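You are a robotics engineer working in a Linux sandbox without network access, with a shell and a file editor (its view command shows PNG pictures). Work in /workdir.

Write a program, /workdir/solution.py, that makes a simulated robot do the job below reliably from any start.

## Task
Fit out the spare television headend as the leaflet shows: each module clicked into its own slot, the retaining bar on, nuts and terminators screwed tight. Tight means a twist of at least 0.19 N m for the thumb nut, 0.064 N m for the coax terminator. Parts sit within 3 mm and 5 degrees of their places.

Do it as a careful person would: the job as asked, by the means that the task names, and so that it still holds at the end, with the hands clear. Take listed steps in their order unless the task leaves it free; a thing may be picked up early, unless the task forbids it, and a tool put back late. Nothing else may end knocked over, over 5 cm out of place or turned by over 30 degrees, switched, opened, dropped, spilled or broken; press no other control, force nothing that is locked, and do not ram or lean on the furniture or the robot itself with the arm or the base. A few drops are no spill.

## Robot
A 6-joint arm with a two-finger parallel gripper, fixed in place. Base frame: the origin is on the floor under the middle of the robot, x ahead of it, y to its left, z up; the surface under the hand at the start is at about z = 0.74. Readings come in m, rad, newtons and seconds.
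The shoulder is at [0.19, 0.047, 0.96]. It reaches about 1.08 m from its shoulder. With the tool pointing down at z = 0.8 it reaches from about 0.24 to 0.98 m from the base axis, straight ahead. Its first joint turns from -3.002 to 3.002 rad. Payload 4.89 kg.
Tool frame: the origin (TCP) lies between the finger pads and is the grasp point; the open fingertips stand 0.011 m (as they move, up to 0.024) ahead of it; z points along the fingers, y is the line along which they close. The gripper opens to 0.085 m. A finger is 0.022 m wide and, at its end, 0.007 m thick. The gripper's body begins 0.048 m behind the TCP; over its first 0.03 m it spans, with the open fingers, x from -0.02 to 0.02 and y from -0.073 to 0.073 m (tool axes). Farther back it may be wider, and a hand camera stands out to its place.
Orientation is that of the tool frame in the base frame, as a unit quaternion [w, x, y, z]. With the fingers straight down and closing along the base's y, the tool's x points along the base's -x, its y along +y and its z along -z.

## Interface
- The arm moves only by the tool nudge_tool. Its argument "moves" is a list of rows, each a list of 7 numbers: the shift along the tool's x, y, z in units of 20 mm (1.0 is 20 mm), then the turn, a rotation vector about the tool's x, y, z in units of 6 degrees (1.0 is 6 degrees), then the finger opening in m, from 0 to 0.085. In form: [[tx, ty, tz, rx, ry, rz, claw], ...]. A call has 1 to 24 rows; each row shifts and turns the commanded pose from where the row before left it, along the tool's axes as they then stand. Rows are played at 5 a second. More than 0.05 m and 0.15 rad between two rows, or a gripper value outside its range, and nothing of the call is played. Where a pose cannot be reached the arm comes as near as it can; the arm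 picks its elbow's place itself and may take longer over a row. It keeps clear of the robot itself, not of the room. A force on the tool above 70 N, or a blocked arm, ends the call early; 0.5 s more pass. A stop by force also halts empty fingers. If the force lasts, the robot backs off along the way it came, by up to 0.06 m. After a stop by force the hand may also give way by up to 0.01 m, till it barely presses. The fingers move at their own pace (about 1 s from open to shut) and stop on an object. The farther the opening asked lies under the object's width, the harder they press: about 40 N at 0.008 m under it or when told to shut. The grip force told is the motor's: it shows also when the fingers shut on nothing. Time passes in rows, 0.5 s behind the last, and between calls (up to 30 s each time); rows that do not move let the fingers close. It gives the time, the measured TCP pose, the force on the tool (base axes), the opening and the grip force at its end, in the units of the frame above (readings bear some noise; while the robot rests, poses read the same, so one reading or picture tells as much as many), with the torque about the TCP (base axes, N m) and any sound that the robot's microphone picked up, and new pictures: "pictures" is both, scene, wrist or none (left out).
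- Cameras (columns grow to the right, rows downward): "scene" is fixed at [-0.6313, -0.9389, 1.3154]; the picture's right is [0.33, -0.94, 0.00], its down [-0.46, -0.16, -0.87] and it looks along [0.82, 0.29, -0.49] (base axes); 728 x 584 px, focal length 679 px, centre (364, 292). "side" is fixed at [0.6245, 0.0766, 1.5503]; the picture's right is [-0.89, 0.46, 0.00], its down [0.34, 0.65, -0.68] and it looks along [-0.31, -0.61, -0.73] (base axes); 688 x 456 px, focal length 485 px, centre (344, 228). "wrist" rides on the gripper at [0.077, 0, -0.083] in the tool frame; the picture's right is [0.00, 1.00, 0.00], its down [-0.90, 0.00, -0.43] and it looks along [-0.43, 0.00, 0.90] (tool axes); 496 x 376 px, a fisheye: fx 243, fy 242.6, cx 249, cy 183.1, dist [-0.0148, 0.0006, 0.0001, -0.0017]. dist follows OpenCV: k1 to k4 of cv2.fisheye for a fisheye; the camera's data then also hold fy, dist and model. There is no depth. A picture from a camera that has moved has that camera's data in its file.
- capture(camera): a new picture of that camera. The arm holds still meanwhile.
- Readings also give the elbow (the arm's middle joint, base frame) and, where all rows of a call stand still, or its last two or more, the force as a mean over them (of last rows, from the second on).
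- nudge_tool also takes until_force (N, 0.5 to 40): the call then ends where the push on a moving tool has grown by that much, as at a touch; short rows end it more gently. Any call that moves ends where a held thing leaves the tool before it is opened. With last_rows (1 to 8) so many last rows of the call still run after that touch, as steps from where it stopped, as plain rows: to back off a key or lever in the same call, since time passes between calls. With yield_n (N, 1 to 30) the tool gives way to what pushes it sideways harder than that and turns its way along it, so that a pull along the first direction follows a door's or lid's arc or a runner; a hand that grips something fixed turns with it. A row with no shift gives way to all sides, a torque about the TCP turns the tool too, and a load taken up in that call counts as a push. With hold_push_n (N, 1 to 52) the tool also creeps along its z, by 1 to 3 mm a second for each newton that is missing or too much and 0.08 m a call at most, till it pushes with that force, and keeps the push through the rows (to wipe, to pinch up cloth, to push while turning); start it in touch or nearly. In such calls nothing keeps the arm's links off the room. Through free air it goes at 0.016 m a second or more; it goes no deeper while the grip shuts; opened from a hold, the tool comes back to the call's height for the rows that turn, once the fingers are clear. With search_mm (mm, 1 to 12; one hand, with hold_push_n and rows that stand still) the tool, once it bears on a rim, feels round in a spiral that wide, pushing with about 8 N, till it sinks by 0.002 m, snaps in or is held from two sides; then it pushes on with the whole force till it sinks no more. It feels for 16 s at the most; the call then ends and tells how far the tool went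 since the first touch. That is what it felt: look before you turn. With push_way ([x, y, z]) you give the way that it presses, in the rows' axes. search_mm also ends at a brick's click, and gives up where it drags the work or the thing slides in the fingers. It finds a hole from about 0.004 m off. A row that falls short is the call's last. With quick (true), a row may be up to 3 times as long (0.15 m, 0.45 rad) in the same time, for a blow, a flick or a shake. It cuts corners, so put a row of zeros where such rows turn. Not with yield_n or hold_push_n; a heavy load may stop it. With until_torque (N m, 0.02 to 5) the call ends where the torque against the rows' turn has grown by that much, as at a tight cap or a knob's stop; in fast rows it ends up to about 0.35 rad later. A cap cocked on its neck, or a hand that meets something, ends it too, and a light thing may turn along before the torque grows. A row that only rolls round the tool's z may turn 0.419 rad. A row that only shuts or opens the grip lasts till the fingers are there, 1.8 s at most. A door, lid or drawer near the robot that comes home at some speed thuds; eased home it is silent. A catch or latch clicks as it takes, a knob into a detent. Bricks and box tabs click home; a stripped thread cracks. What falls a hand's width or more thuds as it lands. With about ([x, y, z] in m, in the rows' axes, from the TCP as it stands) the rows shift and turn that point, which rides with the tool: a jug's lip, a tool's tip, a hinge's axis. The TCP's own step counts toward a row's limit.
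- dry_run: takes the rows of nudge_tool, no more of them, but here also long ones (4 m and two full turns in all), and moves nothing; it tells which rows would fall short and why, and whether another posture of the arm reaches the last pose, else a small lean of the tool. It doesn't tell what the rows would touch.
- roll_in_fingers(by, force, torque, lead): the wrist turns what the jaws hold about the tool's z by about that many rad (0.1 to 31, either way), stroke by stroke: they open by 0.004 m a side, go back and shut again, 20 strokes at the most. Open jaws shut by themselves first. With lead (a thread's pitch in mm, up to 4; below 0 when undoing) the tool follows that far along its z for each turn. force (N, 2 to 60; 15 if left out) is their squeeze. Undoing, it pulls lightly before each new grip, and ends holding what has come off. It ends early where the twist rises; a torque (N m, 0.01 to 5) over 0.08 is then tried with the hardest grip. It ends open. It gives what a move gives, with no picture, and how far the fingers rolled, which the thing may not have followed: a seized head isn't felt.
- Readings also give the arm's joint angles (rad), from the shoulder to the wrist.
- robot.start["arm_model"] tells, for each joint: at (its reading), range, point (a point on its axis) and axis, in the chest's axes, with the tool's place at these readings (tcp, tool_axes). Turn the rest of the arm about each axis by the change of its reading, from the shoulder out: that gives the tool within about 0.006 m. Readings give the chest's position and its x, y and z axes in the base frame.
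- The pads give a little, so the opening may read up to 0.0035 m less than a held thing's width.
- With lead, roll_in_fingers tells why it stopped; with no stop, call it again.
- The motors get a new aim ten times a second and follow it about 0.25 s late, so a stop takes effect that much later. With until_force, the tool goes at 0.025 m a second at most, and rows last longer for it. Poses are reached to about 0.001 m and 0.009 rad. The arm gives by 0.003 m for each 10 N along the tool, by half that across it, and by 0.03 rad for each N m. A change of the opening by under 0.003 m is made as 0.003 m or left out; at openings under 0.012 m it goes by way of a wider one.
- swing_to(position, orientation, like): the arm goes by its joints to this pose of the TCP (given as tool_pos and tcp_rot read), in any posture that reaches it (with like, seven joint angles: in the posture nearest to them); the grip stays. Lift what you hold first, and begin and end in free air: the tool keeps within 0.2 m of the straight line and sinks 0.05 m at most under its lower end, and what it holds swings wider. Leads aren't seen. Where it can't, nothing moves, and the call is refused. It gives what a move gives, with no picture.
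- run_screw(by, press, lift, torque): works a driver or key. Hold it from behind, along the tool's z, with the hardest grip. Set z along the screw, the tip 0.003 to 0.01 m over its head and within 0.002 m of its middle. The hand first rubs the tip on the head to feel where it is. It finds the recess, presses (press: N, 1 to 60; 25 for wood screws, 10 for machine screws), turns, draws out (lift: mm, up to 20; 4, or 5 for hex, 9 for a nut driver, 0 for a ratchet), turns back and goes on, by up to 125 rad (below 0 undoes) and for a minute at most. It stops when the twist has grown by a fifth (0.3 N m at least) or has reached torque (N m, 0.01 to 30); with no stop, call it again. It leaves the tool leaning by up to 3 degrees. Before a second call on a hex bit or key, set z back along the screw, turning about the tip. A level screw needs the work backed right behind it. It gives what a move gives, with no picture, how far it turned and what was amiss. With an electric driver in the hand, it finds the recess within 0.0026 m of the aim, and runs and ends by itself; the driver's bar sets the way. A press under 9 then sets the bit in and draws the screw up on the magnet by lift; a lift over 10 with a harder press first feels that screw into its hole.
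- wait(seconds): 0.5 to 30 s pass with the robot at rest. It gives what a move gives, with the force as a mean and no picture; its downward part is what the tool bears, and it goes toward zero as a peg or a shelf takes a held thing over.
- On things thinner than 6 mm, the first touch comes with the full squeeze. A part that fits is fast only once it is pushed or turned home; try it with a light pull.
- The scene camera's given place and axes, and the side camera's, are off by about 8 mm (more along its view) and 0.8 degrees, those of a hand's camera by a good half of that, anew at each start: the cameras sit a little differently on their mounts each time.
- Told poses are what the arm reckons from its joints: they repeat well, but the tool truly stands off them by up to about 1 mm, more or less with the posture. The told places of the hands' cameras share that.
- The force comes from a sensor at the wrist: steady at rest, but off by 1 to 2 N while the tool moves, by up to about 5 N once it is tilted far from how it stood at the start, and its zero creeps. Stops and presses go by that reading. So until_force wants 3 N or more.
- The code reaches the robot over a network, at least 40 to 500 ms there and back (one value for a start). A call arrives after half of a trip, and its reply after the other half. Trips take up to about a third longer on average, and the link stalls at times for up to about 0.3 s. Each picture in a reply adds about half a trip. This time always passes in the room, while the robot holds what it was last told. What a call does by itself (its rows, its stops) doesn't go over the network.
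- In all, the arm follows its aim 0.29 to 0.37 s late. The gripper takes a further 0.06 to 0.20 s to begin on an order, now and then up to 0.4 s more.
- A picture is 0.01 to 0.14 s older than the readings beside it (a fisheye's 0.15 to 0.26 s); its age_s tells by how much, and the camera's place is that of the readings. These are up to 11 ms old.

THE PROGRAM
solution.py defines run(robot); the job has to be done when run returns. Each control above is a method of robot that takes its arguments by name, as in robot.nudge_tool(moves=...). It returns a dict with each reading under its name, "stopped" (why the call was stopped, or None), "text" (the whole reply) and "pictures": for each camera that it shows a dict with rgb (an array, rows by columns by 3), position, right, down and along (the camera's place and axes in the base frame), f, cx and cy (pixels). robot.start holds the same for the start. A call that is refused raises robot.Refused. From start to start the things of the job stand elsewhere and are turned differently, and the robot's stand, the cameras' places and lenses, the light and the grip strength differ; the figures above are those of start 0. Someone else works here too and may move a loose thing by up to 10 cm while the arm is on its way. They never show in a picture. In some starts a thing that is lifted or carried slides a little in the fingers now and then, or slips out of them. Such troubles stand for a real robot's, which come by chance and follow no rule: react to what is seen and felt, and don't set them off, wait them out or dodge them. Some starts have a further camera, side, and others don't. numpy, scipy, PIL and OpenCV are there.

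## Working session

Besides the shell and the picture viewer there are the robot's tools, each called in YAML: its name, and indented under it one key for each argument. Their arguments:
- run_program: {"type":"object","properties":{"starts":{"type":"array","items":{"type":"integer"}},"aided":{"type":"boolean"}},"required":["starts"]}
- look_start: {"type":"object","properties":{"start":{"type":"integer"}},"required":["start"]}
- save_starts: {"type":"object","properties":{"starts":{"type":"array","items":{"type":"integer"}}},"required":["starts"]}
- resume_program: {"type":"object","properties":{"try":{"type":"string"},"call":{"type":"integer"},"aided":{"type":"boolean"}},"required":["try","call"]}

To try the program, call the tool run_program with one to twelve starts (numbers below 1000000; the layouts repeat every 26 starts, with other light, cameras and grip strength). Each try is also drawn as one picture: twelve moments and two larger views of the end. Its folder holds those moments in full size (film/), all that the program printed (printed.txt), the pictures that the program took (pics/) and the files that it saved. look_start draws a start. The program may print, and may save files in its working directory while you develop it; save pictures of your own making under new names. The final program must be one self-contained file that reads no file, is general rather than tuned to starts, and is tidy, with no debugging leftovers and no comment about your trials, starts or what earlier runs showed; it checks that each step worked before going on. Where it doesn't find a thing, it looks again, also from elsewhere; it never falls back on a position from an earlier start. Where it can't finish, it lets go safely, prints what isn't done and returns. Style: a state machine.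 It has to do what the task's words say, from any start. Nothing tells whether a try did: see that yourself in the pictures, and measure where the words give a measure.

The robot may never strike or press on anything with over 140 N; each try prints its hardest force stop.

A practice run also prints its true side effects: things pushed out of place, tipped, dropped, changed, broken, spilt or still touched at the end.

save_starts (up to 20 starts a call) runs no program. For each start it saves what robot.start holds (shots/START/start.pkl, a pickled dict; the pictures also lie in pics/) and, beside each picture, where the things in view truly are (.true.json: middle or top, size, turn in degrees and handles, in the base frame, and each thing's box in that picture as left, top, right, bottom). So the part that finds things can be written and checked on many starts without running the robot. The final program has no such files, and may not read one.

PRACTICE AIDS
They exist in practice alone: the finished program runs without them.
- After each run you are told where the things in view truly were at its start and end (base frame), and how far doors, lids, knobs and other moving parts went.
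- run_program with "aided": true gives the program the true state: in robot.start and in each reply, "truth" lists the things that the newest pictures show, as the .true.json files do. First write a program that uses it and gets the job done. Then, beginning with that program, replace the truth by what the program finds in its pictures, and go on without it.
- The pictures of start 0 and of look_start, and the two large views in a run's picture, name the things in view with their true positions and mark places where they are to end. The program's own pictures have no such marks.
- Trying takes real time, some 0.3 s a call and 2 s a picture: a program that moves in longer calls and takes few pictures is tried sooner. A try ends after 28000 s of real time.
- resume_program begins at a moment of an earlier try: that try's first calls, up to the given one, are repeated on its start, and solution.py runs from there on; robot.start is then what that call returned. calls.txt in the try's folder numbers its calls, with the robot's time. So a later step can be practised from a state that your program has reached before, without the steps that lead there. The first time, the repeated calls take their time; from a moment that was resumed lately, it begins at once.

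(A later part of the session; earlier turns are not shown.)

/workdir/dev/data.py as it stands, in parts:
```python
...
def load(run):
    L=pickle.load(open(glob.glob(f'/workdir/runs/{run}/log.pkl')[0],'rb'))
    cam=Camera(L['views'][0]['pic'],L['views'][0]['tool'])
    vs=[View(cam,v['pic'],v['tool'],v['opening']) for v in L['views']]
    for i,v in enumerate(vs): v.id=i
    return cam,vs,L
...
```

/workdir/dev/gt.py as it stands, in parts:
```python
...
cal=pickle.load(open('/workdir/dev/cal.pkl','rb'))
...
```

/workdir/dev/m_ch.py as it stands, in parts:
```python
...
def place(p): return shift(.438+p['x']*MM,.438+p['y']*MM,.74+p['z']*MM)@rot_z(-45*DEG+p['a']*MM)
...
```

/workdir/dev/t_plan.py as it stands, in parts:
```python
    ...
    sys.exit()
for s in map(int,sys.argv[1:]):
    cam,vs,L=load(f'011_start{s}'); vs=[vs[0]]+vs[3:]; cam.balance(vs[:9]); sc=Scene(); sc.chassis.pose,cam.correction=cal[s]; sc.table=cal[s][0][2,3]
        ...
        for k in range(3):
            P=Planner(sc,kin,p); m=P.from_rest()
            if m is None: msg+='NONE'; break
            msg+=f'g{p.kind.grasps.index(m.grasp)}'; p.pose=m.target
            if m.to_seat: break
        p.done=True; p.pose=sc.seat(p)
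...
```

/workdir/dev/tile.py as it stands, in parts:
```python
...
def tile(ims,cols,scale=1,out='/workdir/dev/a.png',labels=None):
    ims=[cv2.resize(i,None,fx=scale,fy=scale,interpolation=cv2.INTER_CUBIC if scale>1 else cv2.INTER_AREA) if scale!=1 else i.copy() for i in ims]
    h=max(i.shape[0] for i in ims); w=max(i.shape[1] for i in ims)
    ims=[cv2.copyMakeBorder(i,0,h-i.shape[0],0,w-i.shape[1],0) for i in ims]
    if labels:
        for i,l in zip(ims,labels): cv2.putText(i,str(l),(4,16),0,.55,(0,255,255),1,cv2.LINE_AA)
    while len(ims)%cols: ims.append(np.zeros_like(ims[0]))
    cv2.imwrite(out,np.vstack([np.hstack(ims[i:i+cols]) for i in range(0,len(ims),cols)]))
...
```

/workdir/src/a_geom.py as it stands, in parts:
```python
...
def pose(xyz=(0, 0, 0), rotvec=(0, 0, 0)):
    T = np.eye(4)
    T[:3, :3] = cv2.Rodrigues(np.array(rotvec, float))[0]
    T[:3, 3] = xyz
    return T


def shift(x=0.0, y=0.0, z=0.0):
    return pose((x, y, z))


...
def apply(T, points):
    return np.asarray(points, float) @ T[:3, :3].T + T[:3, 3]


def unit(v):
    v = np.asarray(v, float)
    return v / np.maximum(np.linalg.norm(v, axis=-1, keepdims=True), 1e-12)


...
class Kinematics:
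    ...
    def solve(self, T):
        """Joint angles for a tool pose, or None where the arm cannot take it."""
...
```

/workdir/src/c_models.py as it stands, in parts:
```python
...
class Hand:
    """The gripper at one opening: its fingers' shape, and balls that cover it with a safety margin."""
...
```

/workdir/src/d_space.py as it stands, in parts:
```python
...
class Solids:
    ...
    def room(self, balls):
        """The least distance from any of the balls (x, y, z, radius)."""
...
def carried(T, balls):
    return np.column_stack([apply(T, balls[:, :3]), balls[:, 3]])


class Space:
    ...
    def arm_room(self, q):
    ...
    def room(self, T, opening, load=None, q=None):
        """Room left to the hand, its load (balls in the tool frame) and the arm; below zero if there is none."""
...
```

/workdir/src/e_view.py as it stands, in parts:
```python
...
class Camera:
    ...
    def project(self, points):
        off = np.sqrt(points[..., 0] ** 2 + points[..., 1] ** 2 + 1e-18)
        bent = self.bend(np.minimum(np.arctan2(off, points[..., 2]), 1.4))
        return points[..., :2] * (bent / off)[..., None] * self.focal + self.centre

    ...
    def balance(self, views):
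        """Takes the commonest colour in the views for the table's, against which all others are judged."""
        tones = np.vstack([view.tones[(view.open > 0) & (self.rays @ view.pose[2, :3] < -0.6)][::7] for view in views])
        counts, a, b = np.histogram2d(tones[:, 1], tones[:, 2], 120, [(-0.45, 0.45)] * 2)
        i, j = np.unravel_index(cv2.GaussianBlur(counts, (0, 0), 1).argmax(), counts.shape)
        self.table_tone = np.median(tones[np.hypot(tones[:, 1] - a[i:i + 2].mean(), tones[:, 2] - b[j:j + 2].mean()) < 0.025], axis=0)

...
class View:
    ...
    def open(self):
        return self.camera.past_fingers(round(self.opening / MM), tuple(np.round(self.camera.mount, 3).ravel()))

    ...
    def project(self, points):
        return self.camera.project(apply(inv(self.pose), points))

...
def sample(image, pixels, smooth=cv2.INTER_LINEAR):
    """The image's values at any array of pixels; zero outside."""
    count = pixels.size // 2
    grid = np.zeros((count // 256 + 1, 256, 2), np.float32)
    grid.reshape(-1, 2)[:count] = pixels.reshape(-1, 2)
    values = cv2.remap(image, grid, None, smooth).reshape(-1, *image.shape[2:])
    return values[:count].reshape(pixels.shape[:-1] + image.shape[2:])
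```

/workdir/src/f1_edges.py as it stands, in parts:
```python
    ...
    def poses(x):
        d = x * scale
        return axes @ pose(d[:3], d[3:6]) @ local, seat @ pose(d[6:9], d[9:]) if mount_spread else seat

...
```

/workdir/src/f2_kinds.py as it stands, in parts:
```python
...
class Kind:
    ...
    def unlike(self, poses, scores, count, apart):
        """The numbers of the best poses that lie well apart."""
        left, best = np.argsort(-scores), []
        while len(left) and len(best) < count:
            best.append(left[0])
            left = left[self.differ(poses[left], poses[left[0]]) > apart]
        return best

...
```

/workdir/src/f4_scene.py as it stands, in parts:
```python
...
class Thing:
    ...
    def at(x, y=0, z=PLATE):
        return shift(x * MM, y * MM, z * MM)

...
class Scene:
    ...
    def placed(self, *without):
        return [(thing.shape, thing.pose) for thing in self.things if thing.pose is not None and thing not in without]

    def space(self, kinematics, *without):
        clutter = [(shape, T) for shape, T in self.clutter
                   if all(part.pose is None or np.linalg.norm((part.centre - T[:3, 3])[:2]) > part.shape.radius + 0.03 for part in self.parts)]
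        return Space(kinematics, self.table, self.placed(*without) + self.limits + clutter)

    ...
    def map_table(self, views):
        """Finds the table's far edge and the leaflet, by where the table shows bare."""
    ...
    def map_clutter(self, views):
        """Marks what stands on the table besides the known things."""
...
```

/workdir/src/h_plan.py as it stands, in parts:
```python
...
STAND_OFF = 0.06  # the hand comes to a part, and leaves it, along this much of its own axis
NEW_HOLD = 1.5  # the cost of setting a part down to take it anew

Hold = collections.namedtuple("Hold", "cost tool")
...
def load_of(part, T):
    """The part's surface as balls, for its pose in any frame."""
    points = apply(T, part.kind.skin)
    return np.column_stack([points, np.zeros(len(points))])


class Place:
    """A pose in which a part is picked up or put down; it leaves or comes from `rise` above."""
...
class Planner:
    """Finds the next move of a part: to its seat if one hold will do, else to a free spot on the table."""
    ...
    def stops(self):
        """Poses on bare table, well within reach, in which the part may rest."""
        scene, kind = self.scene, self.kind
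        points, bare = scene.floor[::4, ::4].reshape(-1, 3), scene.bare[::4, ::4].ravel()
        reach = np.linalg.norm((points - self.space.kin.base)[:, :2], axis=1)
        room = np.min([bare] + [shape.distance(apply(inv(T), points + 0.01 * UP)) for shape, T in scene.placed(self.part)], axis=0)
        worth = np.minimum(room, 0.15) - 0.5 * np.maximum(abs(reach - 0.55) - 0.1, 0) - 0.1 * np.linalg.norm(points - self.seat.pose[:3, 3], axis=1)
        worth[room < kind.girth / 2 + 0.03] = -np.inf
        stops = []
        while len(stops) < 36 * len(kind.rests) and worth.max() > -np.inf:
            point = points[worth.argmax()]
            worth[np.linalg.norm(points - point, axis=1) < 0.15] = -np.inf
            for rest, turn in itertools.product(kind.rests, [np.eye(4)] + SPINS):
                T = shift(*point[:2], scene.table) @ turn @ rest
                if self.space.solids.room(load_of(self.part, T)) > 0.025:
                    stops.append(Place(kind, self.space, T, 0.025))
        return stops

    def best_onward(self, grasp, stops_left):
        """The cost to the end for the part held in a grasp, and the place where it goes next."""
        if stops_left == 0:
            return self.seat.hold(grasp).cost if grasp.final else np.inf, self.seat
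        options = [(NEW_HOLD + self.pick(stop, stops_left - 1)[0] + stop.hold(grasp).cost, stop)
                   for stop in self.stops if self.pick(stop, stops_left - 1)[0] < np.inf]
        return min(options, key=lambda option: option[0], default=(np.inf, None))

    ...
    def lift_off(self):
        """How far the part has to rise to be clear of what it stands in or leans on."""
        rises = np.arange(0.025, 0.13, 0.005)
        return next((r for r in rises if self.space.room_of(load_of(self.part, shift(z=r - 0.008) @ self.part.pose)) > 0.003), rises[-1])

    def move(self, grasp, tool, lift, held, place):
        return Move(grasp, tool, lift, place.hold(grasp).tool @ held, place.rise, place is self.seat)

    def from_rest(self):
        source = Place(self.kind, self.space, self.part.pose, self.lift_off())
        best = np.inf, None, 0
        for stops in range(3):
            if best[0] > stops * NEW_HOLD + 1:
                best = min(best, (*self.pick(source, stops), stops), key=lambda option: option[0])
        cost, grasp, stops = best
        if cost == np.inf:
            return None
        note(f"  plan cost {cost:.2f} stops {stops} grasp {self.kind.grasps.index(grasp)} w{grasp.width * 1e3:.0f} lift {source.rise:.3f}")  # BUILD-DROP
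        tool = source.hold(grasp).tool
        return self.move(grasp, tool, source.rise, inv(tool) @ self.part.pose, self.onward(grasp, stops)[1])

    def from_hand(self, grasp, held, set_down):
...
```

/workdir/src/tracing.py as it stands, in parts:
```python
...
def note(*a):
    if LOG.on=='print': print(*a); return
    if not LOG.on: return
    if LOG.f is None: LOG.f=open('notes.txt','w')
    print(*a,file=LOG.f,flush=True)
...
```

```bash
cd /workdir; python3 - <<'E'
p='src/h_plan.py'; s=open(p).read()
s=s.replace('''            for rest, turn in itertools.product(kind.rests, [np.eye(4)] + SPINS):
                T = shift(*point[:2], scene.table) @ turn @ rest
                if self.space.solids.room(load_of(self.part, T)) > 0.025:
                    stops.append(Place(kind, self.space, T, 0.025))
''','''            poses = np.array([shift(*point[:2], scene.table) @ turn @ rest for rest in kind.rests for turn in [np.eye(4), *SPINS]])
            for T in poses[kind.unlike(poses, np.zeros(len(poses)), len(poses), MM)]:
                if self.space.solids.room(load_of(self.part, T)) > 0.025:
                    stops.append(Place(kind, self.space, T, 0.025))
''')
s=s.replace('''        while len(stops) < 36 * len(kind.rests) and worth.max() > -np.inf:
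            point = points[worth.argmax()]
''','''        while len(stops) < 12 * (1 + len(kind.rests)) and worth.max() > -np.inf:
            point = points[worth.argmax()]
''')
s=s.replace('''        best = np.inf, None, 0
        for stops in range(3):
            if best[0] > stops * NEW_HOLD + 1:
                best = min(best, (*self.pick(source, stops), stops), key=lambda option: option[0])
        cost, grasp, stops = best
        if cost == np.inf:
            return None
        note(f"  plan cost {cost:.2f} stops {stops} grasp {self.kind.grasps.index(grasp)} w{grasp.width * 1e3:.0f} lift {source.rise:.3f}")  # BUILD-DROP
        tool = source.hold(grasp).tool
        return self.move(grasp, tool, source.rise, inv(tool) @ self.part.pose, self.onward(grasp, stops)[1])
''','''        for stops in range(3):
            cost, grasp = self.pick(source, stops)
            if cost < np.inf:
                note(f"  plan cost {cost:.2f} stops {stops} grasp {self.kind.grasps.index(grasp)} w{grasp.width * 1e3:.0f} lift {source.rise:.3f}")  # BUILD-DROP
                tool = source.hold(grasp).tool
                return self.move(grasp, tool, source.rise, inv(tool) @ self.part.pose, self.onward(grasp, stops)[1])
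        return None
''')
s=s.replace("NEW_HOLD = 1.5  # the cost of setting a part down to take it anew\n","").replace("NEW_HOLD + ","")
open(p,'w').write(s)
E
cd dev; cat > why.py <<'E'
from h_plan import *
def why(place,g):
    out=[]
    for T in place.pose@place.kind.turns@g.tool:
        if T[2,2]>-.2: continue
        sp=place.space; r='ok'
        st=[('at',T,g.gape),('shut',T,g.width),('up',shift(z=place.rise)@T,g.width)]+[(f'b{b}',T@shift(z=-b),g.gape) for b in(.02,.04,.06)]
        qs=[]
        for n,S,o in st:
            q=sp.kin.solve(S); qs.append(q)
            if q is None: r='ik@'+n; break
            if sp.room(S,o,q=q)<0:
                B=carried(S,Hand.at(o).balls); tb=(B[:,2]-B[:,3]).min()-sp.table; so=sp.solids.room(B)-sp.DOUBT; ar=sp.arm_room(q)
                r=(f'tab{tb*1e3:.0f}' if tb<0 else f'sol{so*1e3:.0f}' if so<0 else f'arm{ar*1e3:.0f}')+'@'+n; break
        else:
            if np.ptp(qs,axis=0).max()>1.2: r='wrap'
        out.append(r)
    return '/'.join(dict.fromkeys(out))
def explain(P,source=None):
    src=Place(P.kind,P.space,P.part.pose,P.lift_off())
    print('  src ',' '.join(f'{i}:{w}' for i,g in enumerate(P.kind.grasps) if (w:=why(src,g))))
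    print('  seat',' '.join(f'{i}:{w}' for i,g in enumerate(P.kind.grasps) if g.final and (w:=why(P.seat,g))))
E
python3 - <<'E'
s=open('t_plan.py').read()
s=s.replace("for s in map(int,sys.argv[1:]):","from why import explain\nimport os\nWHY=os.environ.get('WHY','').split(',')\nfor s in map(int,sys.argv[1:]):")
s=s.replace("P=Planner(sc,kin,p); m=P.from_rest()","P=Planner(sc,kin,p)\n            if k==0 and p.name[:3] in WHY: print(s,p.name,'r',np.linalg.norm((p.centre-kin.base)[:2]).round(2)); explain(P)\n            if WHY[0]: break\n            m=P.from_rest()")
open('t_plan.py','w').write(s)
E
export OMP_NUM_THREADS=1; WHY=pow,bla timeout 200 python3 t_plan.py 0 9;  WHY=pow,ret,fro timeout 200 python3 t_plan.py 11
```

```text
0 power module r 0.79
  src  12:ik@at 13:ik@at 14:ik@at 15:ik@at 16:ik@up 17:ok 18:ik@at 19:ok 20:ok 21:sol-12@at 22:sol-22@at 42:ik@at 43:ik@at 44:ik@at 45:ik@at 46:ik@up 47:ok 48:ik@at 49:ok 50:ok 51:sol-9@at 52:sol-27@at
  seat 0:ok 1:ok 2:ok 3:ok 4:sol-3@at 12:ok 13:ok 14:ok 15:sol-7@at 23:ok 24:ok 25:ok 26:ok 27:ok 30:ok 31:ok 32:ok 33:ok 34:sol-5@at 42:ok 43:ok 44:ok 45:ok 53:ok 54:ok 55:ok 56:ok 57:ok
0 blank filler r 0.51
  src  12:tab-5@at 13:sol-50@at 14:sol-44@at 15:sol-28@at 16:sol-6@at 17:ok 18:sol-25@at 19:ok 20:ok 21:ok 22:ik@b0.06 42:ik@at 43:tab-5@at 44:sol-44@at 45:sol-39@at 46:sol-28@at 47:ok 48:sol-55@at 49:sol-24@at 50:ok 51:ok 52:ik@b0.06
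  seat 0:ok 1:ok 2:sol-3@shut 3:sol-3@shut 4:sol-4@shut 12:ok 13:ok 14:ok 15:sol-3@at 23:sol-9@at 24:sol-9@at 25:sol-9@at 26:sol-9@at 27:sol-9@at 30:ok 31:ok 32:sol-3@shut 33:sol-7@at 34:sol-25@at 42:ok 43:ok 44:ok 45:ok 53:sol-9@at 54:sol-9@at 55:sol-9@at 56:sol-9@at 57:sol-9@at
0 clutter5 pow: ora: blu: whi: gre: pur: yel: bla: fan: ret: lef: rig: fro: rea:
9 power module r 0.69
  src  12:sol-64@at 13:sol-46@at 14:sol-31@at 15:sol-16@at 16:ok 17:ok 18:sol-7@at 19:ok 20:ok 21:sol-0@at 22:sol-24@at 42:tab-35@at 43:sol-48@at 44:sol-57@at 45:sol-39@at 46:sol-7@at 47:ok 48:sol-20@at 49:sol-1@at 50:ok 51:ok 52:sol-4@at
  seat 0:ok 1:ok 2:ok 3:ok 4:sol-3@at 12:ok 13:ok 14:ok 15:sol-7@at 23:ok 24:ok 25:ok 26:ok 27:ok 30:ok 31:ok 32:ok 33:ok 34:sol-5@at 42:ok 43:ok 44:ok 45:ok 53:ok 54:ok 55:ok 56:ok 57:ok
9 blank filler r 0.55
  src  1:tab-26@at 2:sol-0@at 3:sol-0@shut 4:ok 5:ok 6:ok 7:ok 8:ok 9:ok 10:ok 11:ok 31:sol-3@at 32:sol-0@at 33:sol-0@shut 34:ok 35:ok 36:ok 37:ok 38:ok 39:ok 40:ok 41:ok
  seat 0:ok 1:ok 2:sol-3@shut 3:arm-6@at 4:arm-20@at 12:ok 13:ok 14:ok 15:sol-3@at 23:sol-9@at 24:sol-9@at 25:sol-9@at 26:sol-9@at 27:sol-9@at 30:ok 31:ok 32:sol-3@shut 33:sol-7@at 34:sol-25@at 42:ok 43:ok 44:ok 45:ok 53:ik@at 54:ik@at 55:ik@at 56:ik@at 57:ik@at
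9 clutter3 pow: ora: blu: whi: gre: pur: yel: bla: fan: ret: lef: rig: fro: rea:
11 power module r 0.93
  src  12:ik@at 13:ik@at 14:ik@at 15:ik@at 16:ik@at 17:ik@at 18:ik@at 19:ik@at 20:ik@at 21:ik@at 22:ik@at 42:ik@at 43:ik@at 44:ik@at 45:ik@at 46:ik@at 47:ik@at 48:ik@at 49:ik@at 50:ik@at 51:ik@at 52:ik@at
  seat 0:ok 1:ok 2:ok 3:ok 4:sol-3@at 12:ok 13:ok 14:ok 15:sol-7@at 23:ok 24:ok 25:ik@up 26:ok 27:ik@at 30:ok 31:ok 32:ok 33:sol-3@at 34:sol-25@at 42:ok 43:ok 44:ok 45:ok 53:ik@at 54:ik@at 55:ik@at 56:ik@at 57:ik@at
11 retaining bar r 0.69
  src  0:sol-6@at/sol-12@at 1:sol-6@at/sol-14@at 2:sol-7@at/sol-11@at 3:sol-6@at/sol-15@at 4:sol-11@at/sol-14@at 5:sol-6@at/sol-12@at 6:sol-7@at/sol-12@at 7:sol-8@at/sol-10@at 8:sol-8@at/sol-16@at 9:sol-12@at/sol-13@at 10:sol-7@at/sol-10@at 11:sol-7@at/sol-11@at 12:sol-8@at/sol-10@at 13:sol-10@at/sol-16@at 14:sol-13@at/sol-12@at 15:sol-9@at 16:sol-8@at/sol-10@at 17:sol-10@at/sol-8@at 18:sol-12@at/sol-14@at 19:sol-14@at/sol-12@at 20:sol-10@at/sol-7@at 21:sol-10@at/sol-8@at 22:sol-11@at/sol-7@at 23:sol-13@at/sol-12@at 24:sol-16@at/sol-10@at 25:sol-12@at/sol-6@at 26:sol-10@at/sol-8@at 27:sol-12@at/sol-7@at 28:sol-14@at/sol-12@at 29:sol-16@at/sol-8@at 30:sol-12@at/sol-6@at 31:sol-11@at/sol-7@at 32:sol-14@at/sol-6@at 33:sol-14@at/sol-11@at 34:sol-15@at/sol-6@at
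  seat 10:ok 11:ok 12:ok 13:ok 14:ok 15:ok 16:ok 17:ok 18:ok 19:ok 20:ok 21:ok 22:ok 23:ok 24:ok
11 front terminator r 1.04
  src  1:ik@at 2:ik@at 3:ik@at 4:ik@at 5:ik@at 6:ik@at 7:ik@at 8:tab-1@shut/ik@at/tab-22@at/tab-11@at 9:tab-1@shut/ik@at/tab-26@at/tab-11@at 10:tab-21@at/tab-26@at/ik@at/tab-36@at 11:tab-59@at/ik@at 13:ik@at 14:ik@at 15:ik@at 16:ik@at 17:ik@at 18:ik@at 19:ik@at 20:ik@at 21:ik@at 22:ik@at 23:tab-1@shut/ik@at/tab-22@at/tab-11@at 24:tab-1@shut/ik@at/tab-26@at/tab-11@at 25:arm-9@at/ik@at/tab-36@at/tab-11@at 26:tab-18@at/ik@at/tab-27@at 28:ik@at 29:ik@at 30:ik@at
  seat 0:ok/ik@at
11 clutter3 pow: ora: blu: whi: gre: pur: yel: bla: fan: ret:(1s) lef: rig: fro: rea:
```

```bash
cd /workdir/dev; export OMP_NUM_THREADS=1; cat > lay.py <<'E'
from gt import *
from h_plan import *
LOG.on=False
G=pickle.load(open('gt.pkl','rb'))
def ortho(sc,vs,cell=.0025):
    x,y=np.meshgrid(np.arange(-.76,.76,cell),np.arange(.53,-.42,-cell)); P=apply(sc.chassis.pose,np.dstack([x,y,0*x]))
    best=np.zeros(x.shape); im=np.zeros(x.shape+(3,),np.uint8)
    for v in vs:
        px=v.project(P); w=sample(v.open,px)*(-unit(P-v.eye)[...,2])/np.linalg.norm(P-v.eye,axis=2); m=w>best; best[m]=w[m]; im[m]=sample(v.rgb,px)[m][:,::-1]
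    def uv(p): q=apply(inv(sc.chassis.pose),p); return np.round(np.column_stack([(q[:,0]+.76)/cell,(.53-q[:,1])/cell])).astype(np.int32)
    for S,T in sc.placed(): cv2.polylines(im,[cv2.convexHull(uv(apply(T,S.corners)))],True,(0,255,0),1)
    for S,T in sc.clutter: cv2.polylines(im,[cv2.convexHull(uv(apply(T,S.corners)))],True,(0,0,255),1)
    a=np.linspace(0,6.3,200)
    for r in(.91,1.05): cv2.polylines(im,[uv(np.column_stack([.06+r*np.cos(a),r*np.sin(a),0*a+.74]))],False,(255,0,0),1)
    return im
if __name__=='__main__':
  ims=[]
  for s in map(int,sys.argv[1:]):
    cam,vs,L=load(f'011_start{s}'); vs=[vs[0]]+vs[3:]; cam.balance(vs[:9]); sc=Scene(); sc.chassis.pose,cam.correction=cal[s]; sc.table=cal[s][0][2,3]
    left=list(G[s])
    for t in sc.things[1:]:
        key={'card stand':'cstand','module stand':'mstand','blank filler':'filler','retaining bar':'bar'}.get(t.name,{'nut':'nut','terminator':'term'}.get(t.name.split()[-1],t.name.split()[0]))
        for i,(n,k,T) in enumerate(left):
            if n==key: t.pose=T; left.pop(i); break
    sc.map_table(vs[:9]); sc.map_clutter(vs); ims.append(ortho(sc,vs[:9]))
  tile(ims,2,1,labels=sys.argv[1:])
E
python3 lay.py 11 0 9 22
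```

```text
(no output)
```

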